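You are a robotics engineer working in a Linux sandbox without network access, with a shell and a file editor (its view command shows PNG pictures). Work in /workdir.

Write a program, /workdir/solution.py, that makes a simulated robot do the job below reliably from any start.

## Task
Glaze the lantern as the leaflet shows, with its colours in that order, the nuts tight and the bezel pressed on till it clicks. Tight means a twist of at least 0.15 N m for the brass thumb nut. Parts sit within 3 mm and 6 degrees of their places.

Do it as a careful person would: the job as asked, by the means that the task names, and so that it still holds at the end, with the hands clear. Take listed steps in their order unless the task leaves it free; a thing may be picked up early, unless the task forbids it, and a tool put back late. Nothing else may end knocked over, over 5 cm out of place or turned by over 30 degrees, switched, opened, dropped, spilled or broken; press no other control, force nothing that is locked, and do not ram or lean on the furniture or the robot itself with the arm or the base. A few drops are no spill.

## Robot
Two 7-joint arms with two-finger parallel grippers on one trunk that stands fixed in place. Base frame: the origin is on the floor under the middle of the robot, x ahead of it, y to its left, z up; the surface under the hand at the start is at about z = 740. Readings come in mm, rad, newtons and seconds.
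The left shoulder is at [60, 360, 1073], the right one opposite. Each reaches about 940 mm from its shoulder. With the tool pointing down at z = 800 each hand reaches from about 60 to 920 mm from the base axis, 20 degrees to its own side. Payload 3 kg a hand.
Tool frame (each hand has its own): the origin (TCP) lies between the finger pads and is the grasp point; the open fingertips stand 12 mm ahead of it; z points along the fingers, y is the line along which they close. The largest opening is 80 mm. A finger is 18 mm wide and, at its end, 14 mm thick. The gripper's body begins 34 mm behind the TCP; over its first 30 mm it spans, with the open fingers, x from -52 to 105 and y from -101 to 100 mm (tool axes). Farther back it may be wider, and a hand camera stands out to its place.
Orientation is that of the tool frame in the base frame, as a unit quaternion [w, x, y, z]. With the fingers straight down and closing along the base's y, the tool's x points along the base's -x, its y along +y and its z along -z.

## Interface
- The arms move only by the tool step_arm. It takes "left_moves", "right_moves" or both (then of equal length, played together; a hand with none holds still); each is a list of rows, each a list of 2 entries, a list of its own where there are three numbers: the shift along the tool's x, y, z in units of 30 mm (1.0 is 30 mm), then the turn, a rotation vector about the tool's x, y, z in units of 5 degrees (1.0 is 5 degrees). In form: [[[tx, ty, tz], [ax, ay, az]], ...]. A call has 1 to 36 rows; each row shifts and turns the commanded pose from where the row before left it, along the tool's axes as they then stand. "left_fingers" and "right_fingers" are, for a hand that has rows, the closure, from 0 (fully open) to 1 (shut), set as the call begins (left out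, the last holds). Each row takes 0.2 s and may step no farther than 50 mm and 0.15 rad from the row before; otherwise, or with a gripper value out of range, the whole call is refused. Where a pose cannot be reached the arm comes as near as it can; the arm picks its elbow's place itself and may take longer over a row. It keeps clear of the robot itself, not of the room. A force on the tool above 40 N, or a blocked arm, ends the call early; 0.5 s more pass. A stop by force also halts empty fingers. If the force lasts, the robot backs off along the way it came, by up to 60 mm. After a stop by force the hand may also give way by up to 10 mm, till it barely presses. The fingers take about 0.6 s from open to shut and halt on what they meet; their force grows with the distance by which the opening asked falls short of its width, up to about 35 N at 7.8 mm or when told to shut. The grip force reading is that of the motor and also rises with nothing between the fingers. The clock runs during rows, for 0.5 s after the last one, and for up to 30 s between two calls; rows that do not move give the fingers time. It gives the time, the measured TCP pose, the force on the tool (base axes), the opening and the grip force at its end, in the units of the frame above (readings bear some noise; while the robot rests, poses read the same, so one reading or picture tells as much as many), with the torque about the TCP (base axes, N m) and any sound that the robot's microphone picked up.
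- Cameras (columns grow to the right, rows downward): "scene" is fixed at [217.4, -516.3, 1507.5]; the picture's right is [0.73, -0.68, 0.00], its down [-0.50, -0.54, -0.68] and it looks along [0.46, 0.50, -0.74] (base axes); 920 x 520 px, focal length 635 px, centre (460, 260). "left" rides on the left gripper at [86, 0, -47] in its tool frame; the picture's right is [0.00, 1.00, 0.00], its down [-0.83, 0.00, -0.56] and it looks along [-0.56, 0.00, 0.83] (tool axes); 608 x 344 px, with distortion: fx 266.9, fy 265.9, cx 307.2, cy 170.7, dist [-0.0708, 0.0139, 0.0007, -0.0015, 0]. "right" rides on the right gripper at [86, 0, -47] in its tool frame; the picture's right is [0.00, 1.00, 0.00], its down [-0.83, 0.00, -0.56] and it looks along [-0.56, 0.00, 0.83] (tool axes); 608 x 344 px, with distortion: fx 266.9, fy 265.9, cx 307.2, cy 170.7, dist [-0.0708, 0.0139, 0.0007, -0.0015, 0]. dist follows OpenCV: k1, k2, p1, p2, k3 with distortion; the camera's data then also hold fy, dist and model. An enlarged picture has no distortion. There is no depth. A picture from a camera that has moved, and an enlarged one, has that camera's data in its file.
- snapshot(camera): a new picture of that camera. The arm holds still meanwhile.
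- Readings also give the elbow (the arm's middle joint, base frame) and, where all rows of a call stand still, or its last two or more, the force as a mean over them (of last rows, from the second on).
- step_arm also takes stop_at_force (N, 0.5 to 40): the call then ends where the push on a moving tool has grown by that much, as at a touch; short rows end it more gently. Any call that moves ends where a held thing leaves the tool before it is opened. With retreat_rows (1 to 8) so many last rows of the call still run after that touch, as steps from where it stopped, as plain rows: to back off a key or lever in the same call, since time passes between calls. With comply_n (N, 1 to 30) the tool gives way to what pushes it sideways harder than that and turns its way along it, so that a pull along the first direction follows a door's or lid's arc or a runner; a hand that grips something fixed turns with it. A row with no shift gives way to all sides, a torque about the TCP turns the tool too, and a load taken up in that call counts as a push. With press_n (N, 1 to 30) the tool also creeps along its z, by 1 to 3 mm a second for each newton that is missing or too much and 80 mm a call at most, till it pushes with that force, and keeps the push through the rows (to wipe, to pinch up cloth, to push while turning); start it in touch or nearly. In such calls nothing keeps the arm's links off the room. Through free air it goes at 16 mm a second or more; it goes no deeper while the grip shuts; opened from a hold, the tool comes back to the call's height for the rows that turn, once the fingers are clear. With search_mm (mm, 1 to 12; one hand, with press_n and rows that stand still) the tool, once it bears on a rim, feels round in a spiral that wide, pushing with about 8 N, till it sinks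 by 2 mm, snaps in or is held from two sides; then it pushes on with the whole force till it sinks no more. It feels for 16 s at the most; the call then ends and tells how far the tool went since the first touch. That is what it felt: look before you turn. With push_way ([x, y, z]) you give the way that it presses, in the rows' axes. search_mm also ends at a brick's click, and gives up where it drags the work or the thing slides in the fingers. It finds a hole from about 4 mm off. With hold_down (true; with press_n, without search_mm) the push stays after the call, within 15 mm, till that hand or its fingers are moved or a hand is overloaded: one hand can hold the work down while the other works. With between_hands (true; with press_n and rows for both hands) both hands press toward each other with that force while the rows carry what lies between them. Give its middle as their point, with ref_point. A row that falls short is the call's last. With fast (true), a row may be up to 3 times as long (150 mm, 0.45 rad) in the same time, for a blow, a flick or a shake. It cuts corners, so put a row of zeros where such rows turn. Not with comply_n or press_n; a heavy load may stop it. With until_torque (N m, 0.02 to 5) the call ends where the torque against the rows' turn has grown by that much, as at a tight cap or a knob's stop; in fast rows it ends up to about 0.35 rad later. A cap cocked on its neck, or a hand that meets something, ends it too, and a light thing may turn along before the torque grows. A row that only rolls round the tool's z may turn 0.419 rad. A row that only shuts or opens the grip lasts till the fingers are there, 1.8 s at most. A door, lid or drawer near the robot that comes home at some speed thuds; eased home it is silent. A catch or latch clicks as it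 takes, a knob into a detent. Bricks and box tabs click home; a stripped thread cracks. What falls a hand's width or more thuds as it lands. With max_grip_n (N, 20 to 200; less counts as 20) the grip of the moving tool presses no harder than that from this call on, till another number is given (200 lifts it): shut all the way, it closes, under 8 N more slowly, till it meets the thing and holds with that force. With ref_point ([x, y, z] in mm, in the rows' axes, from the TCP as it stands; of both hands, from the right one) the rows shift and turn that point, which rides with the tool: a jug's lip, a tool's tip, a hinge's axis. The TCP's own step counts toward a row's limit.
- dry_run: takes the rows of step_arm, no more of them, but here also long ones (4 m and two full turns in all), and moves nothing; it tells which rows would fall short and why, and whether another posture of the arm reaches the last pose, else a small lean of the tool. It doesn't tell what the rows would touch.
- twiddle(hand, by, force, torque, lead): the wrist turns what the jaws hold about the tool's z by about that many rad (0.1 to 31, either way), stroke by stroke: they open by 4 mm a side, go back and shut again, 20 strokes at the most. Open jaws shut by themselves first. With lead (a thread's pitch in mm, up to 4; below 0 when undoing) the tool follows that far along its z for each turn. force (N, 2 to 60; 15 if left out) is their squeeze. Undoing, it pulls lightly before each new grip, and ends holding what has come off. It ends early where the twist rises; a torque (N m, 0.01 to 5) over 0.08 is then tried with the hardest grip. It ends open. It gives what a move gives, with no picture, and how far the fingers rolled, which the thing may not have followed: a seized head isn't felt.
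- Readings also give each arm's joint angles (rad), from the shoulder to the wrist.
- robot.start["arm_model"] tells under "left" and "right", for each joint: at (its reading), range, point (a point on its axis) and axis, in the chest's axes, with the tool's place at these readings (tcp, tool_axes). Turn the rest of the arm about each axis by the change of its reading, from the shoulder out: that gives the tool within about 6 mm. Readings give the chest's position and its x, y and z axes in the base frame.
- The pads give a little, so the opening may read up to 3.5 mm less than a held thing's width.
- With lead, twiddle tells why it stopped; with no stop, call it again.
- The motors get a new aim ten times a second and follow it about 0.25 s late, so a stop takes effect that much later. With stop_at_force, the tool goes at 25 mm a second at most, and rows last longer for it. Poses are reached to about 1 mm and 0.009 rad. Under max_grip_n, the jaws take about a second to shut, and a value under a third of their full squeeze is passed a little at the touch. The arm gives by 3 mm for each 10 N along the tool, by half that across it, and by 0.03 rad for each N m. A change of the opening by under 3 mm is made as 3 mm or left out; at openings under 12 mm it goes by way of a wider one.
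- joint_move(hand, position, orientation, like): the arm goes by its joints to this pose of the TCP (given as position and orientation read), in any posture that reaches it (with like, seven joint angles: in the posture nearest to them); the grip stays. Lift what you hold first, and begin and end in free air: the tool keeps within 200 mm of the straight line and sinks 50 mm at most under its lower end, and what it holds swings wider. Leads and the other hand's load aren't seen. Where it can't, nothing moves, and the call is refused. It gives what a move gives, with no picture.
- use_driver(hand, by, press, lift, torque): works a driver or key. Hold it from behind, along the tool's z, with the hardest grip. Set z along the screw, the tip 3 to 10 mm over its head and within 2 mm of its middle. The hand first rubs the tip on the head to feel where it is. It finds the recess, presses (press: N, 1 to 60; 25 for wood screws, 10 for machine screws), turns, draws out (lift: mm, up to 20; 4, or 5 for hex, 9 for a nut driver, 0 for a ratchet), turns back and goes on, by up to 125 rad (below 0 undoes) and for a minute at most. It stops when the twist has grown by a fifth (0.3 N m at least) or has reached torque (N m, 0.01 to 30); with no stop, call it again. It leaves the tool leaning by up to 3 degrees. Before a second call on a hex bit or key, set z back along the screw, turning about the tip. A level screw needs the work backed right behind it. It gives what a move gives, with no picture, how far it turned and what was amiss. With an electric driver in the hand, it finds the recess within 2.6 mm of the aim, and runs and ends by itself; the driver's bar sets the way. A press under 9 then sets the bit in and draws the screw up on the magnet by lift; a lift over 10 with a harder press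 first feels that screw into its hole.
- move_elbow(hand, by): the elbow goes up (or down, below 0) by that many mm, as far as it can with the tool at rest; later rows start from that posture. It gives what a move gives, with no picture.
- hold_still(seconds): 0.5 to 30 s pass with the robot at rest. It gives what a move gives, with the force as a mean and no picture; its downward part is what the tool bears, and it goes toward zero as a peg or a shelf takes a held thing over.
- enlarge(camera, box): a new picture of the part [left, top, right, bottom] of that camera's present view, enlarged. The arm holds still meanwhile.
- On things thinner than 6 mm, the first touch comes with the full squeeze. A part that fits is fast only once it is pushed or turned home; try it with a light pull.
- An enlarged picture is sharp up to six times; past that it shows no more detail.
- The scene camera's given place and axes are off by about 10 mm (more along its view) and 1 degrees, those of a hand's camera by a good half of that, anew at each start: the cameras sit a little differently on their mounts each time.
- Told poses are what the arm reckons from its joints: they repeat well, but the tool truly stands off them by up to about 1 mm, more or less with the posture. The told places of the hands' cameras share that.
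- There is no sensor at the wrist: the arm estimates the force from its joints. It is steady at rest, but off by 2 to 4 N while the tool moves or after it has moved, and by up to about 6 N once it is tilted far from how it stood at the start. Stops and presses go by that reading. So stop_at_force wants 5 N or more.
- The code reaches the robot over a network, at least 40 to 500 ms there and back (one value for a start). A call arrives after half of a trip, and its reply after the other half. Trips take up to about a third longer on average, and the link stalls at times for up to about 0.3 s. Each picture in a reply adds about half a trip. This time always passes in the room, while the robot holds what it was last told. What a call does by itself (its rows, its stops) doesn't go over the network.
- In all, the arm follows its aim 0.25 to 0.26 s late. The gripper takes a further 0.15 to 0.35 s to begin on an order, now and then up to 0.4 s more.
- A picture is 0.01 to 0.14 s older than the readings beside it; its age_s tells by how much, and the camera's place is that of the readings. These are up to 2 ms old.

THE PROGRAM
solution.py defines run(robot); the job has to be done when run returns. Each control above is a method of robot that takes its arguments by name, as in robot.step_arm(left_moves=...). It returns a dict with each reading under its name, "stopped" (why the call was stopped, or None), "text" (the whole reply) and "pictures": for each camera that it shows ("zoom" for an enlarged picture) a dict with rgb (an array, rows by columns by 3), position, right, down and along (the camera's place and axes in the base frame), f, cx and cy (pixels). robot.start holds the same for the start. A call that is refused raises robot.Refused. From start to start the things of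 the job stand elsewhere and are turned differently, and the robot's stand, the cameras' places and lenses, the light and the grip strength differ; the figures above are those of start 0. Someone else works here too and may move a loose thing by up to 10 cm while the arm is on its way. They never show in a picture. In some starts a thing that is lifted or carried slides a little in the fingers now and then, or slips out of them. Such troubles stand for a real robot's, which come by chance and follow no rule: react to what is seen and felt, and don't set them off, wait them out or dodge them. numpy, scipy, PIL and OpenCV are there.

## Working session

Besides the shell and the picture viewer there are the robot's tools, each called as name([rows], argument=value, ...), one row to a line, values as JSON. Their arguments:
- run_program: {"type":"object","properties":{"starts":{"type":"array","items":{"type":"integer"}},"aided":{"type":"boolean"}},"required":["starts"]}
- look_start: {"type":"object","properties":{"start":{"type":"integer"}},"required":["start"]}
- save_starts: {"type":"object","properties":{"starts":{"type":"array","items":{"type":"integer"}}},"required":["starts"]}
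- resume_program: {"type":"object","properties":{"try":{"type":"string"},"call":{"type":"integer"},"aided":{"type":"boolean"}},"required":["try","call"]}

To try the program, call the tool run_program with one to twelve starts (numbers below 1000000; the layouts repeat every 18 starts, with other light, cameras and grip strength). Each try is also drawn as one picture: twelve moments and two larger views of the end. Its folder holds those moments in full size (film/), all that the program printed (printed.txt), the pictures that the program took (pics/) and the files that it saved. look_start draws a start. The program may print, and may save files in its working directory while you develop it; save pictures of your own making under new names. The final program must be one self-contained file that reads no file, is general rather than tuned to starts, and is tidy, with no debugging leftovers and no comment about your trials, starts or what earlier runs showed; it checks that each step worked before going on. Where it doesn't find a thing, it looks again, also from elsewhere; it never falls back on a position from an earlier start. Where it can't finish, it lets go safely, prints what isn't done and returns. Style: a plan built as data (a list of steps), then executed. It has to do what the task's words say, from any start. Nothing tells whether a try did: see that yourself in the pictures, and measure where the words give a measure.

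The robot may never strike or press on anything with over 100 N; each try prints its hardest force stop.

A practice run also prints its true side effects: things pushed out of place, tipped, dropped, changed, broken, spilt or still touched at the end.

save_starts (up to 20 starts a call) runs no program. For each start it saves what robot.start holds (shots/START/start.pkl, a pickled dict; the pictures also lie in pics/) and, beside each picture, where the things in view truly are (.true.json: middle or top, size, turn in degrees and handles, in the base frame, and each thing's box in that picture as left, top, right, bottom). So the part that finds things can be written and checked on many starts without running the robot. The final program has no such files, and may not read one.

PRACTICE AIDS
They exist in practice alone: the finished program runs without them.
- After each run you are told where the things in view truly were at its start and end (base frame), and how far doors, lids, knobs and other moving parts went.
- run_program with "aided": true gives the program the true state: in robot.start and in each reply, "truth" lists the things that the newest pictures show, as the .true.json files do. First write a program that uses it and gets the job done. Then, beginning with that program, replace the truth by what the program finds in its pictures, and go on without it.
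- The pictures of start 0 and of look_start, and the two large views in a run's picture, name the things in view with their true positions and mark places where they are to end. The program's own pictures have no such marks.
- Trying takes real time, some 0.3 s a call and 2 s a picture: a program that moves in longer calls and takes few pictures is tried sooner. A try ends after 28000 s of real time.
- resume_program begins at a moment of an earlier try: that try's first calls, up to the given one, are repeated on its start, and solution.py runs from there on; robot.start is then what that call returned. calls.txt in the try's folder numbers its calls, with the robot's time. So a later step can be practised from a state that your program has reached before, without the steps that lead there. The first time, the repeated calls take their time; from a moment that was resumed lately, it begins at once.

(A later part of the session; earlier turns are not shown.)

```bash
cd /workdir; cat dev/lg.sh; cat dev/trace.py; for s in 144 146 147 149 152 155; do echo "#### $s"; grep -E "^==|LOST|LOOK|POSTURE|DROP|FLIPPED|CONFIRM|Stopped" runs/021_start$s/log.txt | cut -c1-220; done
```

```text
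#!/bin/bash
# lg.sh RUN START FROMSTEP [TOSTEP] [all]: log lines of these steps
f=/workdir/runs/$1_start$2/log.txt
awk -v a=$3 -v b=${4:-$3} '/ == /{n=$3} n!=""&&n>=a&&n<=b' $f | { if [ -z "$5" ]; then grep -v -E '^ *[0-9]+ +(\.[mg] . [0-9]+ ok|sup)'; else cat; fi; } | sed -e "s# j \[[^]]*\]##" -e 's/(.* hand): the force on the tool changed.*//' -e 's/  */ /g' | cut -c1-170


# ======== development tracing
import sys, time, pickle, os, traceback
T0 = time.time(); LOG = None; JOB = None; NPIC = [0]; CALLS = [0]; TRUTH = [[]]; LASTT = [0]
def say(*a): print(f'{LASTT[0]:4.0f}', *a, file=LOG, flush=True)
def six(T): return np.r_[T[:3, 3], turn_of(T)]
def fmt(v, n=1): return '[' + ' '.join(f'{x:.{n}f}' for x in np.ravel(v)) + ']'
class Spy:
    def __init__(s, r): s.r = r; s.start = r.start; s.Refused = r.Refused
    def __getattr__(s, name):
        def call(**kw):
            r = getattr(s.r, name)(**kw); CALLS[0] += 1; LASTT[0] = r.get('t', LASTT[0]); LASTTEXT[0] = r['text']
            if name == 'enlarge': TRUTH[0] = r.get('truth') or []
            h = [l for l in r['text'].split('\n') if l.startswith('heard')]
            if h: say('   HEARD', h)
            return r
        return call
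def wrapm(cls, name):
    def deco(f):
        old = getattr(cls, name); setattr(cls, name, lambda s, *a, **k: f(old, s, *a, **k))
    return deco
@wrapm(Arm, 'follow')
def _(old, s, way, gap=None, **g):
    ok = old(s, way, gap, **g); r = s.reply; e = six(inverse(way[-1]) @ s.pose)
    tag = 'F' if 'stop_at_force' in g else 'T' if 'until_torque' in g else 'g' if gap is not None and len(way) == 1 else 'm'
    say(f'   .{tag}', s.side[0], len(way), 'ok' if ok else 'NO', fmt(s.pose[:3, 3]), f'y{heading(s.pose):.0f}', 'e', fmt(s.pose[:3, 3] - way[-1][:3, 3]), f'{np.linalg.norm(e[3:]):.1f}', 'F', fmt(r[s.side + '_wrist_force'], 0), f'Tz {s.torque[2]:.2f} Tt {-s.torque @ s.pose[:3, 2]:.2f} gap {s.gap}', 'j', fmt(r[s.side + '_joint angles'][:3]), (r['stopped'] or '')[:90].replace('stopped in ', ''))
    return ok
@wrapm(Arm, 'look')
def _(old, s, *a, **k):
    real = s.robot.enlarge; got = {}
    class Once:
        def enlarge(_, **kw): got.update(real(**kw)); return got
    keep, s.robot = s.robot, Once(); v = old(s, *a, **k); s.robot = keep
    NPIC[0] += 1; v.n = NPIC[0]; pic = dict(got['pictures']['zoom']); rgb = pic.pop('rgb')
    cv2.imwrite(f'v{v.n:03d}.png', rgb[:, :, ::-1])
    pic.update(side=s.side, tool=s.pose, gap=s.gap, mount=s.mount.pose, truth=TRUTH[0], scene=dump_scene(JOB), other=(JOB.other(s).pose, JOB.other(s).gap))
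    pickle.dump(pic, open(f'v{v.n:03d}.pkl', 'wb')); return v
def dump_scene(j): return [(t.kind.name, t.pose.copy(), t.fitted, t.home) for t in j.scene]
NAMES = {'candle': 'battery candle', 'chimney': 'glass chimney', 'frieze': 'leaded frieze', 'roof': 'lantern roof', 'roundel': 'red glass roundel'}
def vs_truth(t, truth=None):
    n = NAMES.get(t.kind.name, t.kind.name.replace(' ', ' lantern ')); c = [x for x in truth or TRUTH[0] if x['name'] == n]
    if not c: return ''
    mid = carry(t.pose, [0, 0, {'candle': 45, 'chimney': 47.3, 'frieze': 15, 'roof': 19, 'roundel': 2.1}.get(t.kind.name, t.kind.middle()[2])])
    x = min(c, key=lambda x: np.linalg.norm(x['centre'] - mid)); return 'true-est ' + fmt(x['centre'] - mid) + (f" tilt {x['tilt']}" if x.get('tilt') else '')
_support = support
def support(views, thing, scene, *a):
    s = _support(views, thing, scene, *a)
    TRIES.append(s)
    if hasattr(views[0], 'n') and not QUIET[0]: say('   sup', thing.kind.name, [v.n for v in views], f'{s:.2f}')
    return s
QUIET = [0]
_recognise = recognise
def recognise(views, *a):
    QUIET[0] = 1; found = _recognise(views, *a); QUIET[0] = 0
    say(' found', found and found[0].kind.name, f'wall {time.time() - T0:.0f}', *[fmt(t.pose[:2, 3] - JOB.frame.pose[:2, 3], 0) + f'{wrap(heading(t.pose), t.kind.symmetry or 1):.0f}/{sorted(contrast(v, t, JOB.scene) for v in views)[-2]:.2f}/{_support(views, t, JOB.scene):.2f}' for t in found]); return found
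@wrapm(Job, 'calibrate')
def _(old, s):
    old(s); say('CAL', fmt(six(s.frame.pose), 2), 'L', fmt(six(s.left.mount.pose), 2), 'R', fmt(six(s.right.mount.pose), 2))
def tl(t): return np.degrees(np.arctan2(-t[2, 0], -t[2, 2]))
@wrapm(Job, 'choose')
def _(old, s, step, later):
    b = old(s, step, later)
    if b.goal is not None: say(f'== {len(PLAN) - len(later) - 1} turn {step.kind.name} {b.arm.side} cost {b.cost:.0f} w{b.hold.width:.0f} tilt {b.thing.tilt()} -> {slant(b.goal):.0f} hand y{heading(b.pick_pose()):.0f} t{tl(b.pick_pose()):.0f} -> y{heading(b.goal @ b.grasp):.0f} t{tl(b.goal @ b.grasp):.0f} to', fmt((b.goal - s.frame.pose)[:2, 3], 0), f'call {CALLS[0]}'); return b
    say(f'== {len(PLAN) - len(later) - 1} {step.kind.name} {heading(step.seat):.0f} {b.arm.side} cost {b.cost:.0f} w{b.hold.width} tilt {tl(b.grasp):.0f} drop {b.placing.lift:.1f} stroke {b.placing.stroke} from', fmt((b.thing.pose - s.frame.pose)[:2, 3], 0), f'call {CALLS[0]} wall {time.time() - T0:.0f}'); return b
@wrapm(Arm, 'could_follow')
def _(old, s, way):
    ok = old(s, way); say('   dry', s.side[0], ok, '' if ok else LASTTEXT[0][:200].replace('\n', ' ')); return ok
_fp = find_posture
def find_posture(views, thing, scene):
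    QUIET[0] = 1; TRIES.clear(); _fp(views, thing, scene); QUIET[0] = 0; others = [o for o in scene if o is not thing]
    ev = [agreement(views, Thing(thing.kind.ends, w), others + [Thing(thing.kind, w)], 1) for w in (thing.pose, thing.flipped())] if thing.kind.ends else []
    say(' POSTURE', thing.kind.name, [v.n for v in views], 'tilt', thing.tilt(), f'yaw {heading(thing.pose):.0f} at', fmt(thing.middle() - JOB.frame.pose[:3, 3]), fmt(TRIES, 2), 'ends', fmt(ev, 0), vs_truth(thing))
TRIES = []; LASTTEXT = ['']
@wrapm(Job, 'pick')
def _(old, s, b):
    before = b.thing.pose
    try: old(s, b)
    finally: say(' pick d', fmt(six(inverse(before) @ b.thing.pose)), vs_truth(b.thing))
@wrapm(Job, 'inspect')
def _(old, s, arm, thing, base, belief):
    a, b = thing.pose, base.pose; r = old(s, arm, thing, base, belief)
    say(' hover' if s.held is not None else ' check', f'v{NPIC[0]} sup {r:.2f} d', fmt(six(inverse(a) @ thing.pose)), 'base d', fmt(six(inverse(b) @ base.pose)[[0, 1, 2, 5]]), 'at', fmt(np.r_[base.pose[:3, 3], heading(base.pose)]), vs_truth(thing)); return r
@wrapm(Arm, 'lift_elbow')
def _(old, s):
    a, p = s.reply, s.pose; old(s)
    if s.reply is not a: say('   elbow', s.side[0], fmt(a[s.side + '_joint angles']), fmt(s.reply[s.side + '_joint angles']), fmt(s.pose[:3, 3] - p[:3, 3]))
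@wrapm(Job, 'confirm')
def _(old, s, b, step):
    ok = old(s, b, step)
    if not ok: say(' CONFIRM FAIL')
    return ok
@wrapm(Job, 'find_again')
def _(old, s, thing): say(' LOST' if sys.exc_info()[1] else ' LOOK', sys.exc_info()[1] or ''); old(s, thing)
@wrapm(Job, 'do')
def _(old, s, step, later):
    pickle.dump(dict(call=CALLS[0], npic=NPIC[0], done=len(PLAN) - len(later) - 1, scene=dump_scene(s), level=s.level, arms=[dict(aim=a.aim, mount=a.mount.pose, eye=a.eye, shoulder=a.shoulder, lens={k: v for k, v in a.lens.items() if k != 'rgb'}) for a in s.arms]), open(f'state{len(PLAN) - len(later) - 1:02d}.pkl', 'wb'))
    if len(PLAN) - len(later) - 1 >= STOP: raise Trouble('dev stop')
    old(s, step, later)
@wrapm(Job, '__init__')
def _(old, s, robot):
    global JOB; JOB = s; old(s, robot)
@wrapm(Job, 'survey')
def _(old, s):
    if not STATE: return old(s)
    K = {k.name: k for k in globals().values() if isinstance(k, Kind)}
    s.scene = [Thing(K[n], *rest) for n, *rest in STATE['scene']]; s.frame, s.board = s.scene[:2]; s.level = STATE['level']
    for a, d in zip(s.arms, STATE['arms']): a.aim, a.mount.pose, a.eye, a.shoulder = d['aim'], d['mount'], d['eye'], d['shoulder']
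def EXTRA(robot): pass
_run = run; FULL = list(PLAN)
def run(robot):
    global LOG; LOG = open('log.txt', 'w'); EXTRA(robot); PLAN[:] = [s for s in FULL if s.kind.name.split()[-1] not in SKIP]
    if STATE:
        robot.start = dict(robot.start); CALLS[0] = STATE['call']; NPIC[0] = STATE['npic']
        if 'left_position' not in robot.start: robot.start = robot.hold_still(seconds=.5); CALLS[0] += 1
        robot.start['arm_model'] = {s: dict(point=[[60, y, 0]]) for s, y in (('left', 360), ('right', -360))}; robot.start['chest position'] = [0, 0, 1073]
        robot.start['pictures'] = {s: dict(d['lens'], rgb=np.zeros((344, 608, 3))) for s, d in zip(('left', 'right'), STATE['arms'])}
        old = Job.do; Job.do = lambda s, step, later: old(s, step, later) if len(PLAN) - len(later) - 1 >= STATE['done'] else None
    try: _run(Spy(robot))
    except Exception: say(traceback.format_exc()); raise
    say('END', f'wall {time.time() - T0:.0f}')
#### 144
 111  DROP candle
 113  LOST dropped
 142  POSTURE candle [22, 23, 24] tilt 90 yaw 89 at [-14.4 334.2 18.2] [0.03 0.04 0.03 0.04 0.10 0.78 0.78 0.11 0.04 0.02] ends [29 73 0 55] true-est [-0.7 -0.2 0.7] tilt 90
 165  LOOK 
 188  POSTURE candle [29, 30, 31] tilt 0 yaw -0 at [-15.4 305.9 39.1] [0.88 0.02 0.07 0.11 0.09 0.07 0.07 0.08 0.03 0.02] ends [50 84 0 0] true-est [-1.5 -0.7 -0.5]
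 280  LOST the nut is not in the fingers
 303  POSTURE nut [51, 52, 53] tilt 0 yaw 0 at [-147.7 -55.3 9.9] [0.44 0.33 0.29 0.23 0.33 0.33 0.28 0.29 0.34 0.34] ends [0 0 0 102] 
 324  DROP nut
 326  LOST dropped
 350  POSTURE nut [58, 59, 60] tilt 90 yaw -106 at [-10.1 -240.8 11.8] [0.25 0.27 0.17 0.27 0.45 0.47 0.44 0.18 0.33 0.29] ends [12 27 4 53] 
 350  FLIPPED
 373  LOOK 
 396  POSTURE nut [65, 66, 67] tilt 180 yaw -180 at [-13.2 -245.0 10.3] [0.41 0.24 0.21 0.31 0.29 0.24 0.29 0.29 0.33 0.29] ends [82 102 0 0] 
 420  LOOK 
 445  POSTURE nut [72, 73, 74] tilt 90 yaw -60 at [-12.9 -235.7 12.0] [0.27 0.25 0.24 0.23 0.17 0.22 0.43 0.42 0.39 0.21] ends [30 30 11 52] 
 469  LOOK 
 493  POSTURE nut [79, 80, 81] tilt 0 yaw 0 at [-11.7 -233.7 9.4] [0.42 0.29 0.23 0.30 0.32 0.28 0.28 0.33 0.35 0.31] ends [0 0 0 102] 
 515  DROP nut
 518  LOST dropped
 540  POSTURE nut [86, 87, 88] tilt 90 yaw -107 at [-11.5 -240.7 11.6] [0.27 0.25 0.18 0.30 0.45 0.48 0.42 0.25 0.30 0.30] ends [17 27 1 53] 
 562  LOOK 
 588  POSTURE nut [93, 94, 95] tilt 0 yaw -0 at [-11.0 -233.8 9.5] [0.44 0.27 0.26 0.29 0.30 0.27 0.27 0.30 0.33 0.30] ends [0 0 0 102] 
 654  DROP roundel
 656  LOST dropped
 712  DROP bezel
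 715  LOST dropped
 736  POSTURE bezel [112, 113, 114] tilt 0 yaw -0 at [74.8 176.0 10.7] [0.45 0.12 0.10 0.13 0.13 0.15 0.12 0.09 0.08 0.14] ends [317 349 0 491] 
#### 146
 111  DROP candle
 113  LOST dropped
 138  POSTURE candle [22, 23, 24] tilt 0 yaw -0 at [-20.7 286.4 39.0] [0.82 0.07 0.07 0.02 0.02 0.02 0.08 0.08 0.02 0.02] ends [52 87 0 0] true-est [-1.5 0.1 -1.1]
 246  LOST the nut is not in the fingers
 268  POSTURE nut [46, 47, 48] tilt 0 yaw 0 at [-152.4 0.2 10.0] [0.44 0.33 0.23 0.22 0.29 0.34 0.25 0.26 0.36 0.27] ends [0 0 0 97] 
 288  DROP nut
 290  LOST dropped
 314  POSTURE nut [53, 54, 55] tilt 90 yaw -115 at [-14.0 -238.5 11.9] [0.27 0.21 0.20 0.31 0.44 0.39 0.33 0.23 0.25 0.24] ends [13 25 0 28] 
 329  LOST the nut is not in the fingers
 351  POSTURE nut [60, 61, 62] tilt 90 yaw -127 at [-25.5 -235.6 12.0] [0.25 0.19 0.25 0.44 0.42 0.38 0.20 0.20 0.20 0.21] ends [29 47 0 29] 
 374  LOOK 
 396  POSTURE nut [67, 68, 69] tilt 90 yaw -124 at [24.9 -218.3 12.2] [0.26 0.18 0.21 0.43 0.42 0.34 0.22 0.22 0.21 0.20] ends [27 47 0 29] 
 417  LOOK 
 441  POSTURE nut [74, 75, 76] tilt 0 yaw -0 at [-10.1 -234.1 9.5] [0.43 0.28 0.23 0.29 0.33 0.29 0.29 0.32 0.32 0.30] ends [0 0 0 100] 
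 462  DROP nut
 464  LOST dropped
 487  POSTURE nut [81, 82, 83] tilt 90 yaw -106 at [-8.1 -242.7 11.8] [0.23 0.26 0.25 0.32 0.51 0.52 0.48 0.22 0.26 0.31] ends [14 26 4 51] 
 487  FLIPPED
 510  LOOK 
 533  POSTURE nut [88, 89, 90] tilt 180 yaw 180 at [-12.9 -244.8 10.2] [0.46 0.20 0.24 0.29 0.28 0.27 0.27 0.28 0.31 0.31] ends [78 100 0 0] 
 558  LOOK 
 582  POSTURE nut [95, 96, 97] tilt 90 yaw -60 at [-13.2 -235.9 12.1] [0.28 0.22 0.25 0.25 0.21 0.24 0.41 0.42 0.43 0.19] ends [26 29 11 51] 
 607  LOOK 
 632  POSTURE nut [102, 103, 104] tilt 0 yaw -0 at [-10.6 -234.0 9.7] [0.42 0.28 0.26 0.30 0.28 0.26 0.26 0.32 0.33 0.30] ends [0 0 0 99] 
 653  LOST the nut is not in the fingers
 675  POSTURE nut [109, 110, 111] tilt 180 yaw -180 at [6.7 -290.3 10.0] [0.41 0.23 0.23 0.29 0.26 0.25 0.26 0.27 0.30 0.31] ends [88 99 0 0] 
 691  LOST the nut is not in the fingers
 714  POSTURE nut [116, 117, 118] tilt 180 yaw -180 at [6.0 -293.1 10.3] [0.43 0.23 0.21 0.28 0.26 0.24 0.25 0.29 0.29 0.28] ends [88 100 0 0] 
 738  LOOK 
 764  POSTURE nut [123, 124, 125] tilt 90 yaw -60 at [-12.7 -235.8 12.1] [0.31 0.20 0.24 0.22 0.19 0.29 0.43 0.40 0.41 0.16] ends [27 29 9 52] 
 788  LOOK 
 812  POSTURE nut [130, 131, 132] tilt 0 yaw -0 at [-10.7 -234.5 9.8] [0.41 0.24 0.24 0.29 0.31 0.24 0.27 0.29 0.31 0.30] ends [0 0 0 100] 
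 874  DROP roundel
 877  LOST dropped
#### 147
 137  DROP candle
 140  LOST dropped
 174  POSTURE candle [22, 23, 24] tilt 0 yaw 0 at [-22.1 286.4 39.2] [0.86 0.07 0.03 0.08 0.02 0.02 0.07 0.07 0.01 0.02] ends [55 89 0 0] true-est [-0.8 -0.5 -1.3]
 313  DROP nut
 316  LOST dropped
 347  POSTURE nut [44, 45, 46] tilt 90 yaw -113 at [-13.5 -240.2 11.9] [0.29 0.22 0.15 0.41 0.41 0.41 0.30 0.23 0.32 0.28] ends [20 26 2 51] 
 374  LOOK 
 404  POSTURE nut [51, 52, 53] tilt 0 yaw -0 at [-10.5 -233.6 10.1] [0.44 0.27 0.27 0.34 0.27 0.28 0.32 0.31 0.34 0.30] ends [0 0 0 96] 
 429  DROP nut
 432  LOST dropped
 460  POSTURE nut [58, 59, 60] tilt 90 yaw -102 at [-9.0 -242.3 12.1] [0.23 0.27 0.23 0.31 0.45 0.45 0.41 0.18 0.31 0.31] ends [18 27 9 51] 
 460  FLIPPED
 488  LOOK 
 516  POSTURE nut [65, 66, 67] tilt 180 yaw 180 at [-14.1 -244.5 10.4] [0.44 0.25 0.21 0.34 0.28 0.26 0.28 0.29 0.33 0.29] ends [77 97 0 0] 
 535  LOST the nut is not in the fingers
 564  POSTURE nut [72, 73, 74] tilt 180 yaw 180 at [-15.0 -245.9 10.4] [0.43 0.25 0.23 0.29 0.27 0.27 0.29 0.29 0.29 0.30] ends [78 97 0 0] 
 585  LOST the nut is not in the fingers
 611  POSTURE nut [79, 80, 81] tilt 90 yaw -121 at [12.1 -268.3 12.2] [0.28 0.23 0.29 0.39 0.41 0.40 0.21 0.25 0.25 0.24] ends [17 25 3 50] 
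 639  LOOK 
 670  POSTURE nut [86, 87, 88] tilt 0 yaw 0 at [-11.0 -233.6 9.8] [0.43 0.26 0.25 0.31 0.27 0.31 0.30 0.31 0.34 0.34] ends [0 0 0 96] 
 694  DROP nut
 698  LOST dropped
 725  POSTURE nut [93, 94, 95] tilt 90 yaw -126 at [-15.0 -240.2 12.1] [0.27 0.21 0.27 0.44 0.41 0.38 0.22 0.23 0.22 0.23] ends [17 24 0 29] 
 755  LOOK 
 783  POSTURE nut [100, 101, 102] tilt 90 yaw -119 at [25.0 -218.5 12.4] [0.30 0.24 0.19 0.34 0.44 0.43 0.29 0.26 0.25 0.24] ends [22 25 10 50] 
 811  LOOK 
 842  POSTURE nut [107, 108, 109] tilt 0 yaw -0 at [-11.6 -233.2 10.0] [0.44 0.27 0.28 0.34 0.30 0.30 0.29 0.31 0.35 0.32] ends [0 0 0 97] 
 922  DROP roundel
 925  LOST dropped
 994  DROP bezel
 997  LOST dropped
1024  POSTURE bezel [126, 127, 128] tilt 0 yaw -0 at [73.5 176.4 11.6] [0.51 0.10 0.15 0.09 0.07 0.07 0.05 0.11 0.09 0.06] ends [342 357 0 503] 
#### 149
 121  DROP candle
 124  LOST dropped
 154  POSTURE candle [22, 23, 24] tilt 90 yaw 92 at [-25.8 338.1 18.2] [0.03 0.05 0.02 0.03 0.16 0.82 0.79 0.06 0.06 0.01] ends [44 83 2 63] true-est [-0.8 -1.6 -1.5] tilt 90
 179  LOOK 
 203  POSTURE candle [29, 30, 31] tilt 0 yaw 0 at [-19.0 303.0 38.5] [0.84 0.08 0.05 0.08 0.03 0.06 0.08 0.08 0.02 0.04] ends [54 90 0 0] true-est [-0.9 -1.4 -2.1]
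 320  DROP nut
 322  LOST dropped
 347  POSTURE nut [53, 54, 55] tilt 90 yaw -108 at [-8.2 -241.1 11.6] [0.23 0.21 0.18 0.28 0.39 0.43 0.35 0.15 0.24 0.28] ends [16 27 10 51] 
 371  LOOK 
 397  POSTURE nut [60, 61, 62] tilt 0 yaw -0 at [-12.1 -233.8 9.6] [0.42 0.19 0.27 0.27 0.24 0.24 0.24 0.24 0.29 0.23] ends [0 0 0 102] 
 419  DROP nut
 422  LOST dropped
 446  POSTURE nut [67, 68, 69] tilt 90 yaw -115 at [-15.1 -240.7 11.5] [0.25 0.18 0.17 0.36 0.37 0.41 0.18 0.20 0.27 0.29] ends [17 26 1 52] 
 446  FLIPPED
 470  LOOK 
 496  POSTURE nut [74, 75, 76] tilt 180 yaw -180 at [-13.6 -245.0 10.0] [0.45 0.21 0.25 0.25 0.23 0.23 0.26 0.27 0.28 0.25] ends [86 103 0 0] 
 524  LOOK 
 550  POSTURE nut [81, 82, 83] tilt 90 yaw -63 at [-12.9 -237.0 12.2] [0.24 0.23 0.22 0.26 0.20 0.26 0.42 0.43 0.39 0.18] ends [25 29 5 52] 
 576  LOOK 
 602  POSTURE nut [88, 89, 90] tilt 0 yaw -0 at [-11.2 -233.8 9.9] [0.39 0.22 0.27 0.26 0.19 0.24 0.27 0.28 0.26 0.25] ends [0 0 1 102] 
 624  LOST the nut is not in the fingers
 648  POSTURE nut [95, 96, 97] tilt 0 yaw 0 at [-9.7 -249.8 9.5] [0.39 0.22 0.27 0.28 0.21 0.23 0.26 0.25 0.27 0.24] ends [0 0 0 103] 
 665  LOST the nut is not in the fingers
 689  POSTURE nut [102, 103, 104] tilt 90 yaw 144 at [-21.4 -250.8 12.1] [0.23 0.29 0.18 0.21 0.26 0.24 0.16 0.43 0.43 0.44] ends [25 29 8 51] 
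 714  LOOK 
 741  POSTURE nut [109, 110, 111] tilt 0 yaw -0 at [-11.0 -234.7 9.8] [0.41 0.22 0.24 0.28 0.24 0.23 0.29 0.25 0.29 0.22] ends [0 0 0 103] 
 810  DROP roundel
 812  LOST dropped
 873  DROP bezel
 876  LOST dropped
 898  POSTURE bezel [128, 129, 130] tilt 0 yaw -0 at [71.6 176.2 10.8] [0.40 0.09 0.07 0.09 0.08 0.04 0.12 0.09 0.07 0.06] ends [295 360 1 443] 
#### 152
 118  LOST the candle is not in the fingers
 144  POSTURE candle [22, 23, 24] tilt 0 yaw -0 at [-19.9 302.1 38.5] [0.85 0.04 0.10 0.06 0.03 0.04 0.09 0.08 0.02 0.03] ends [55 88 0 0] true-est [0.0 -0.7 -1.2]
 163  DROP candle
 165  LOST dropped
 192  POSTURE candle [29, 30, 31] tilt 0 yaw -0 at [-22.0 289.0 38.5] [0.85 0.04 0.07 0.06 0.04 0.03 0.08 0.07 0.02 0.04] ends [52 88 0 0] true-est [0.2 -0.6 -1.2]
 301  DROP nut
 304  LOST dropped
 327  POSTURE nut [51, 52, 53] tilt 90 yaw -115 at [-8.4 -243.8 11.5] [0.24 0.24 0.18 0.38 0.40 0.41 0.40 0.25 0.32 0.29] ends [19 27 7 53] 
 350  LOOK 
 375  POSTURE nut [58, 59, 60] tilt 0 yaw 0 at [-11.2 -235.1 9.5] [0.41 0.26 0.31 0.32 0.23 0.26 0.32 0.32 0.32 0.30] ends [0 0 0 101] 
 395  LOST the nut is not in the fingers
 417  POSTURE nut [65, 66, 67] tilt 90 yaw 153 at [-41.1 -269.4 12.0] [0.24 0.38 0.17 0.25 0.28 0.30 0.23 0.24 0.42 0.41] ends [26 30 7 52] 
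 417  FLIPPED
 444  LOOK 
 470  POSTURE nut [72, 73, 74] tilt 180 yaw -180 at [-9.7 -235.1 9.9] [0.40 0.25 0.26 0.31 0.23 0.24 0.29 0.30 0.31 0.26] ends [78 102 0 0] 
 482  LOST the nut is not where it was
 505  POSTURE nut [79, 80, 81] tilt 180 yaw 180 at [51.5 -168.7 10.4] [0.43 0.25 0.21 0.31 0.27 0.24 0.29 0.28 0.32 0.27] ends [86 102 0 0] 
 532  LOOK 
 557  POSTURE nut [86, 87, 88] tilt 90 yaw -64 at [-9.2 -235.8 12.5] [0.27 0.22 0.22 0.26 0.18 0.26 0.42 0.42 0.42 0.17] ends [28 30 3 52] 
 583  LOOK 
 608  POSTURE nut [93, 94, 95] tilt 0 yaw 0 at [-4.6 -239.7 9.7] [0.42 0.26 0.29 0.32 0.29 0.27 0.30 0.31 0.34 0.29] ends [0 0 0 102] 
 629  DROP nut
 632  LOST dropped
 655  POSTURE nut [100, 101, 102] tilt 90 yaw -135 at [-33.4 -222.6 11.9] [0.28 0.18 0.28 0.48 0.50 0.38 0.20 0.23 0.25 0.22] ends [26 48 0 30] 
 679  LOOK 
 704  POSTURE nut [107, 108, 109] tilt 0 yaw 0 at [-10.4 -236.0 9.6] [0.39 0.29 0.32 0.33 0.25 0.27 0.32 0.30 0.30 0.29] ends [0 0 0 101] 
 721  LOST the nut is not in the fingers
 743  POSTURE nut [114, 115, 116] tilt 90 yaw 152 at [-0.4 -210.3 12.1] [0.32 0.45 0.15 0.24 0.27 0.29 0.21 0.30 0.41 0.43] ends [29 30 13 52] 
 771  LOOK 
 797  POSTURE nut [121, 122, 123] tilt 0 yaw 0 at [-12.7 -246.1 9.5] [0.46 0.27 0.28 0.32 0.24 0.29 0.30 0.31 0.31 0.27] ends [0 0 0 102] 
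 862  DROP roundel
 864  LOST dropped
#### 155
 110  DROP candle
 112  LOST dropped
 140  POSTURE candle [22, 23, 24] tilt 90 yaw 89 at [-14.8 331.3 17.8] [0.04 0.06 0.01 0.04 0.11 0.79 0.79 0.09 0.05 0.04] ends [27 72 0 54] true-est [-0.8 0.0 0.6] tilt 90
 162  LOOK 
 185  POSTURE candle [29, 30, 31] tilt 0 yaw -0 at [-19.9 299.7 38.7] [0.85 0.03 0.07 0.10 0.08 0.05 0.03 0.06 0.08 0.03] ends [55 87 0 0] true-est [-0.6 -0.1 -0.5]
 282  DROP nut
 285  LOST dropped
 306  POSTURE nut [51, 52, 53] tilt 90 yaw -102 at [-5.8 -240.5 12.2] [0.26 0.28 0.28 0.20 0.51 0.51 0.54 0.22 0.28 0.32] ends [12 28 5 55] 
 329  LOOK 
 352  POSTURE nut [58, 59, 60] tilt 0 yaw -0 at [-9.3 -234.5 10.1] [0.44 0.30 0.25 0.31 0.35 0.30 0.29 0.35 0.33 0.33] ends [0 0 0 106] 
 374  DROP nut
 376  LOST dropped
 400  POSTURE nut [65, 66, 67] tilt 90 yaw -120 at [-24.8 -234.3 12.1] [0.31 0.24 0.19 0.43 0.45 0.42 0.30 0.25 0.24 0.35] ends [28 51 0 31] 
 400  FLIPPED
 421  LOOK 
 444  POSTURE nut [72, 73, 74] tilt 180 yaw -180 at [-11.7 -246.3 10.4] [0.44 0.26 0.25 0.30 0.32 0.27 0.27 0.32 0.32 0.32] ends [89 106 0 0] 
 469  LOOK 
 494  POSTURE nut [79, 80, 81] tilt 90 yaw -61 at [-11.1 -235.7 12.2] [0.29 0.23 0.29 0.24 0.18 0.25 0.41 0.39 0.37 0.19] ends [31 31 12 55] 
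 517  LOOK 
 542  POSTURE nut [86, 87, 88] tilt 0 yaw -0 at [-9.7 -234.6 9.9] [0.44 0.29 0.28 0.37 0.37 0.29 0.32 0.34 0.36 0.35] ends [0 0 0 106] 
 563  DROP nut
 566  LOST dropped
 588  POSTURE nut [93, 94, 95] tilt 90 yaw -106 at [-11.0 -240.3 11.8] [0.26 0.27 0.23 0.26 0.53 0.47 0.47 0.23 0.32 0.33] ends [14 28 0 54] 
 609  LOOK 
 633  POSTURE nut [100, 101, 102] tilt 0 yaw -0 at [-9.1 -234.3 9.9] [0.44 0.28 0.27 0.35 0.34 0.28 0.29 0.32 0.32 0.34] ends [0 0 0 106] 
 699  DROP roundel
 701  LOST dropped
 716  LOST the roundel is not where it was
 733  LOST the roundel is not where it was
 751  LOST the roundel is not where it was
 769  LOST the roundel is not where it was
 786  LOST the roundel is not where it was
 804  LOST the roundel is not where it was
 821  LOST the roundel is not where it was
 839  LOST the roundel is not where it was
 856  LOST the roundel is not where it was
 874  LOST the roundel is not where it was
 891  LOST the roundel is not where it was
 908  LOST the roundel is not where it was
 926  LOST the roundel is not where it was
```

```bash
cd /workdir; for s in 146 152 155; do echo "#### $s"; awk '/== .* roundel/{p=1} p' runs/021_start$s/log.txt | grep -v -E '^ *[0-9]+ +(\.[mg] . [0-9]+ ok)' | sed -e "s# j \[[^]]*\]##" -e 's/  */ /g' | cut -c1-190 | head -24; cat runs/021_start$s/printed.txt | tail -2; done; echo; awk '/== .* bezel/{p=1} p' runs/021_start144/log.txt | tail -32 | sed -e "s# j \[[^]]*\]##" -e 's/  */ /g' | cut -c1-190
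```

```text
#### 146
 862 == 6 roundel -0 right cost 25 w45 tilt 10 drop 10.4 stroke 0 from [-18 199] call 445 wall 1374
 867 sup roundel [136] 0.93
 869 .F r 5 ok [749.0 50.1 784.5] y-0 e [-0.1 -0.8 -0.0] 0.2 F [-1 3 1] Tz -0.07 Tt 0.01 gap 63.0 
 872 pick d [-2.0 1.1 0.2 -0.0 0.0 -0.0] true-est [0.4 -0.9 -0.2]
 874 DROP roundel
 877 LOST dropped
 890 found [] wall 1413
 890 found roundel wall 1414 [27 217]-0/1.00/0.74
 896 elbow l [0.3 0.2 -0.7 2.0 0.1 1.0 -0.4] [0.3 0.2 -0.7 2.0 0.1 1.0 -0.4] [0.1 -0.2 0.1]
 896 END wall 1419
Stopped: no roundel was found that can be brought to its seat. Not fitted: roundel, bezel.
#### 152
 849 == 6 roundel -0 right cost 20 w45 tilt 0 drop 9.8 stroke 0 from [-19 199] call 411 wall 1314
 854 sup roundel [127] 0.92
 856 .F r 5 ok [749.0 -49.8 784.8] y45 e [-0.8 0.2 -0.5] 0.3 F [0 0 -2] Tz 0.06 Tt 0.06 gap 62.8 
 860 pick d [-0.9 0.9 0.1 -0.0 0.0 0.0] true-est [0.2 -0.0 -1.1]
 862 DROP roundel
 864 LOST dropped
 872 found [] wall 1346
 872 found roundel wall 1347 [8 161]-0/1.00/0.79
 878 END wall 1352
Stopped: no roundel was found that can be brought to its seat. Not fitted: roundel, bezel.
#### 155
 684 == 6 roundel -0 left cost 26 w45 tilt 15 drop 10.6 stroke 0 from [-20 199] call 348 wall 1117
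 691 sup roundel [106] 0.93
 694 .F l 5 ok [749.8 150.0 783.9] y-0 e [-0.3 -0.0 -0.7] 0.3 F [-3 0 3] Tz 0.12 Tt 0.15 gap 63.2 
 697 pick d [0.5 0.4 -0.2 -0.0 0.0 -0.0] true-est [-0.9 -0.0 -0.2]
 699 DROP roundel
 701 LOST dropped
 708 found roundel wall 1162 [-14 225]0/0.83/0.31
 708 == 6 roundel -0 left cost 26 w45 tilt 15 drop 10.6 stroke 0 from [-14 225] call 365 wall 1163
 713 sup roundel [110] 0.23
 713 pick d [5.4 1.2 -0.2 -0.0 0.0 0.0] true-est [-4.5 -5.0 -5.5] tilt 34
 716 LOST the roundel is not where it was
 726 found roundel wall 1193 [-13 224]-0/0.91/0.26
 726 == 6 roundel -0 left cost 26 w45 tilt 15 drop 10.6 stroke 0 from [-13 224] call 375 wall 1193
 731 sup roundel [114] 0.12
 731 pick d [0.3 -3.1 0.2 -0.0 0.0 -0.0] true-est [-0.7 0.8 -5.8] tilt 34
 733 LOST the roundel is not where it was
 743 found roundel wall 1221 [-14 224]-0/0.90/0.32
 743 == 6 roundel -0 left cost 26 w45 tilt 15 drop 10.6 stroke 0 from [-14 224] call 385 wall 1221
 748 sup roundel [118] 0.14
 748 pick d [2.1 -4.0 0.2 -0.0 0.0 0.0] true-est [-1.2 0.8 -5.8] tilt 34
 751 LOST the roundel is not where it was
 761 found roundel wall 1251 [-14 224]-0/0.89/0.26
 761 == 6 roundel -0 left cost 26 w45 tilt 15 drop 10.6 stroke 0 from [-14 224] call 395 wall 1252
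 766 sup roundel [122] 0.15
Stopped: the roundel could not be fitted. Not fitted: roundel, bezel.

 736 == 7 bezel -0 left cost 7 w59 tilt 20 drop 0.0 stroke 0 from [75 176] call 385 wall 1158
 742 .m l 16 ok [843.7 76.2 847.5] y-15 e [0.8 0.3 0.3] 0.2 F [-1 1 -1] Tz -0.26 Tt -0.18 gap 75.0 
 742 sup bezel [115] 0.63
 744 .m l 2 ok [843.8 76.7 800.0] y-15 e [0.2 0.4 0.2] 0.1 F [-0 2 -1] Tz -0.23 Tt -0.10 gap 75.0 
 745 .F l 5 ok [843.5 76.5 777.8] y-15 e [-0.1 0.2 -0.0] 0.2 F [-1 -0 -1] Tz -0.10 Tt -0.05 gap 75.0 
 747 .g l 1 ok [843.4 76.1 778.1] y-15 e [-0.2 -0.2 0.3] 0.1 F [-1 -0 -1] Tz -0.12 Tt -0.06 gap 58.1 
 748 .m l 3 ok [843.4 76.6 797.8] y-15 e [-0.2 0.3 -0.0] 0.2 F [-1 0 -3] Tz -0.31 Tt -0.26 gap 58.1 
 748 pick d [0.7 0.4 0.6 -0.0 -0.0 0.0] 
 751 .m l 12 ok [768.9 -99.2 947.4] y-30 e [0.2 0.3 0.6] 0.3 F [-2 1 -3] Tz -0.24 Tt -0.17 gap 58.1 
 754 .m r 13 ok [632.4 -336.9 1044.8] y60 e [-0.3 0.2 -0.8] 0.3 F [-0 -3 0] Tz 0.29 Tt 0.32 gap 0.0 
 754 sup bezel [117, 116] 0.55
 754 sup bezel [117, 116] 0.54
 754 sup bezel [117, 116] 0.41
 754 hover v117 sup 0.41 d [0.6 1.0 -0.7 0.3 -0.6 0.2] base d [2.9 -0.2 0.4 -0.1] at [772.8 -100.3 875.5 -0.4] 
 756 .m l 1 ok [770.8 -99.9 938.2] y-31 e [-0.0 0.3 0.3] 0.2 F [-1 0 -4] Tz 0.10 Tt 0.11 gap 58.1 
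 758 .F l 8 ok [770.9 -100.5 919.6] y-31 e [0.1 -0.3 1.6] 0.3 F [-1 -0 2] Tz -0.04 Tt -0.06 gap 58.1 
 764 HEARD ['heard: snap']
 764 .F l 34 NO [771.7 -100.7 916.0] y-30 e [0.9 -0.5 32.0] 0.7 F [-3 1 3] Tz -0.12 Tt -0.11 gap 58.0 row 26 (left hand): the force on the tool changed by as much as was asked; the 
 764 .m l 1 ok [770.9 -100.0 916.1] y-30 e [-0.8 0.7 -0.9] 0.5 F [-1 -0 1] Tz 0.04 Tt 0.05 gap 58.0 
 766 .g l 1 ok [770.9 -100.0 916.1] y-30 e [-0.8 0.7 -0.9] 0.5 F [-1 -0 -0] Tz 0.04 Tt 0.03 gap 67.1 
 768 .m l 5 ok [771.7 -100.7 990.0] y-30 e [0.0 0.0 -1.0] 0.6 F [-1 0 -2] Tz -0.15 Tt -0.11 gap 67.1 
 768 .m r 2 ok [634.8 -337.7 1046.6] y60 e [-0.8 -0.4 0.6] 0.3 F [-1 -2 0] Tz 0.10 Tt 0.19 gap 0.0 
 768 sup bezel [119, 118] 0.73
 768 sup bezel [119, 118] 0.72
 768 sup bezel [119, 118] 0.58
 768 check v119 sup 0.58 d [-0.8 -0.0 -0.1 0.0 -0.0 -0.0] base d [-0.8 0.6 -0.1 0.1] at [772.0 -99.7 875.3 -0.3] 
 774 .m l 20 NO [600.3 559.5 1035.8] y-0 e [0.3 -0.5 6.7] 0.8 F [-0 -0 -1] Tz -0.23 Tt -0.23 gap 67.1 
 774 elbow l [0.2 0.1 -0.6 2.0 0.1 1.0 -0.4] [0.2 0.1 -0.6 2.0 0.1 1.0 -0.4] [0.1 -0.3 0.1]
 776 .m l 2 ok [600.3 560.6 1029.5] y0 e [0.3 0.6 0.4] 0.3 F [0 1 -0] Tz -0.20 Tt -0.20 gap 67.1 
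 776 elbow l [0.2 0.2 -0.6 2.0 0.1 1.0 -0.4] [0.2 0.2 -0.6 2.0 0.1 1.0 -0.4] [-0.1 -0.1 -0.1]
 780 .m r 13 ok [599.0 -559.8 1028.6] y0 e [-1.0 0.2 -0.5] 0.3 F [1 -2 0] Tz 0.11 Tt 0.11 gap 0.0 
 780 END wall 1265
```

```bash
cd /workdir; cat dev/off.py; cat dev/layout.py; cat dev/p4.py
```

```text
import sys, glob, pickle, time, os
exec(''.join(open(f).read() for f in sorted(glob.glob('/workdir/dev/s[0-9]_*.py'))))
OFFS = {0: (0, 1, 4, 6, 7, 9), -50: (2, 3, 15), -100: (5, 10), -150: (8, 16), 50: (11, 12, 14, 17, 13)}
def FS(s): return np.array([770. + 50 * (s % 18 == 13), -100 + [k for k in OFFS if s % 18 in OFFS[k]][0], 760])
def six(T): return np.r_[T[:3, 3], turn_of(T)]
def fmt(v, n=1): return '[' + ' '.join(f'{x:.{n}f}' for x in np.ravel(v)) + ']'
def fingers_at(tool, gap): return [Thing(FINGER, tool @ spin(a) @ pose((0, gap / 2, 0))) for a in (0, 180)]
KINDS = {k.name: k for k in list(globals().values()) if isinstance(k, Kind)}
def load(run, n, mounts=None):
    p = pickle.load(open(f'{run}/v{n:03d}.pkl', 'rb')); p['rgb'] = cv2.imread(f'{run}/v{n:03d}.png')[:, :, ::-1]
    v = View(p, mounts[p['side']] if mounts else Offset(p['mount']), fingers_at(p['tool'], p['gap']))
    v.rgb = p['rgb']; v.tool = p['tool']; v.name = f'{run}/{n}'; v.truth = p.get('truth'); v.side = p['side']; v.gap = p['gap']; v.other = p['other']
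    v.scene = [Thing(KINDS[n], *rest) for n, *rest in p['scene']]; return v
def draw(v, things, scene, span=2.5):
    im = v.rgb[:, :, ::-1].copy()
    for t in things:
        m = visible(v, t, scene); out, clear = edges(v, m, span)
        for q, c in zip(m.pixels, clear): cv2.circle(im, tuple(np.round(q).astype(int)), 0, (255, 0, 255) if c > .3 else (255, 255, 0), -1)
    cv2.putText(im, v.name[-28:], (4, 12), 0, .4, (0, 255, 255)); return im
def sheet(ims, path, cols=2):
    ims = list(ims)
    while len(ims) % cols: ims.append(0 * ims[0])
    cv2.imwrite(path, np.vstack([np.hstack(ims[i:i + cols]) for i in range(0, len(ims), cols)]))
def nominal(F):
    T = [Thing(FRAME, pose(F), True), Thing(SURROUNDINGS, pose(F), True)]
    P = dict(b=BLUE_PANE, o=ORANGE_PANE, g=GREEN_PANE)
    for x, cols in ((-165, 'bog'), (-100, 'gbo')):
        for y, c in zip((125, 215, 305), cols):
            T += [Thing(P[c], pose(F + [x, y, 0])), Thing(FRIEZE, pose(F + [x, -y, 0])), Thing(HOLDER, pose(F + [x, y, 0])), Thing(HOLDER, pose(F + [x, -y, 0]))]
    for y in (-55, 0, 55): T.append(Thing(NUT, pose(F + [-150, y, 0])))
    for n, p in ((CANDLE, (-20, 300, 0)), (CHIMNEY, (72, 280, 0)), (ROUNDEL, (-20, 200, 18)), (BEZEL, (72, 175, 0)), (ROOF, (28, -245, 0))):
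        T.append(Thing(n, pose(F + p)))
    return T
def face(a, z): return pose(polar(FACE_RING, a, z), (0, 0, a))
def steps(first=180, fr=None):
    A = [(first + 60 * i) % 360 for i in range(6)]
    return [(CANDLE, pose((0, 0, FLOOR)), 9), (CHIMNEY, pose((0, 0, FLOOR)), 91)] + \
  [(c, face(a, FLOOR), 102) for c, a in zip([ORANGE_PANE, GREEN_PANE, BLUE_PANE] * 2, A)] + \
  [(FRIEZE, face(a, PANE_TOP), 32) for a in fr or A] + [(ROOF, pose((0, 0, POST_TOP)), 10.5)] + \
  [(NUT, pose(polar(70, a, ROOF_TOP)), 7.5) for a in STUDS] + [(ROUNDEL, pose((0, 0, POST_TOP + 35.3)), 3), (BEZEL, pose((0, 0, POST_TOP + 22.3)), 16)]
# offline: ways to stand fallen things up
import pickle, time, sys
for f in 's1_geom s2_kit s3_see s4_arm s5_grasp layout'.split(): exec(open(f'dev/{f}.py').read())
class Rob: start = pickle.load(open('shots/0/start.pkl', 'rb'))
arms = [Arm(Rob, s) for s in ('left', 'right')]
rng = np.random.default_rng(int(sys.argv[4]) if len(sys.argv) > 4 else 0)
kind = eval(sys.argv[1]); tilt = int(sys.argv[2])
def tl(t): return np.degrees(np.arctan2(-t[2, 0], -t[2, 2]))
for i in range(int(sys.argv[3])):
    F = np.array([770, -100 + rng.choice([0, -50, -100, -150, 50]), 760.]); T = nominal(F)
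    T += [Thing(CORK, t.pose) for t in T if t.kind is ROUNDEL]
    for k, seat, _ in steps():
        if k is kind: break
        t = [t for t in T if t.kind is k and not t.fitted][0]; t.pose = pose(F) @ seat; t.fitted = True
    t = rng.choice([t for t in T if t.kind is kind]); t.home = t.pose[:3, 3]; ob = Obstacles([o for o in T if o is not t])
    for _ in range(100):
        yaw = rng.uniform(0, 360); off = np.r_[rng.normal(0, 12, 2), 0] + (polar(kind.middle()[2] + 15, yaw) if kind in (CANDLE, CHIMNEY) else 0)
        t.pose = kind.resting(t.home + off, yaw, tilt)
        pts = np.vstack([kind.bodies[0] * (1, 1, s) for s in np.linspace(0, 1, 12)])
        if ob.lift(carry(raised(t.pose, 2), pts)) == 0: break
    t0 = time.time(); w = next(ways_home(arms, t, ob), None) or tilt == 90 and next(ways_aside(arms, t, F + block((-25, 25), (-290, -220, 220, 290), (0,)), ob), None)
    s = f'F{F[1]:.0f} at {(t.middle() - F)[:2].round()} yaw {yaw:.0f} t{time.time() - t0:.1f}'
    if not w: print(s, 'NONE'); continue
    a, b = w.pick_pose(), w.goal @ w.grasp
    print(s, w.arm.side[0], f'w{w.hold.width:.0f} to {(w.goal[:2,3]-F[:2]).round()} y{heading(w.goal):.0f} c{w.cost:.0f} pick y{heading(a):.0f} t{tl(a):.0f} l{w.picking.lift:.1f} -> y{heading(b):.0f} t{tl(b):.0f} thing {slant(w.goal):.0f} low {carry(w.goal, kind.bodies[0])[:, 2].min() - 760:.1f}')
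```

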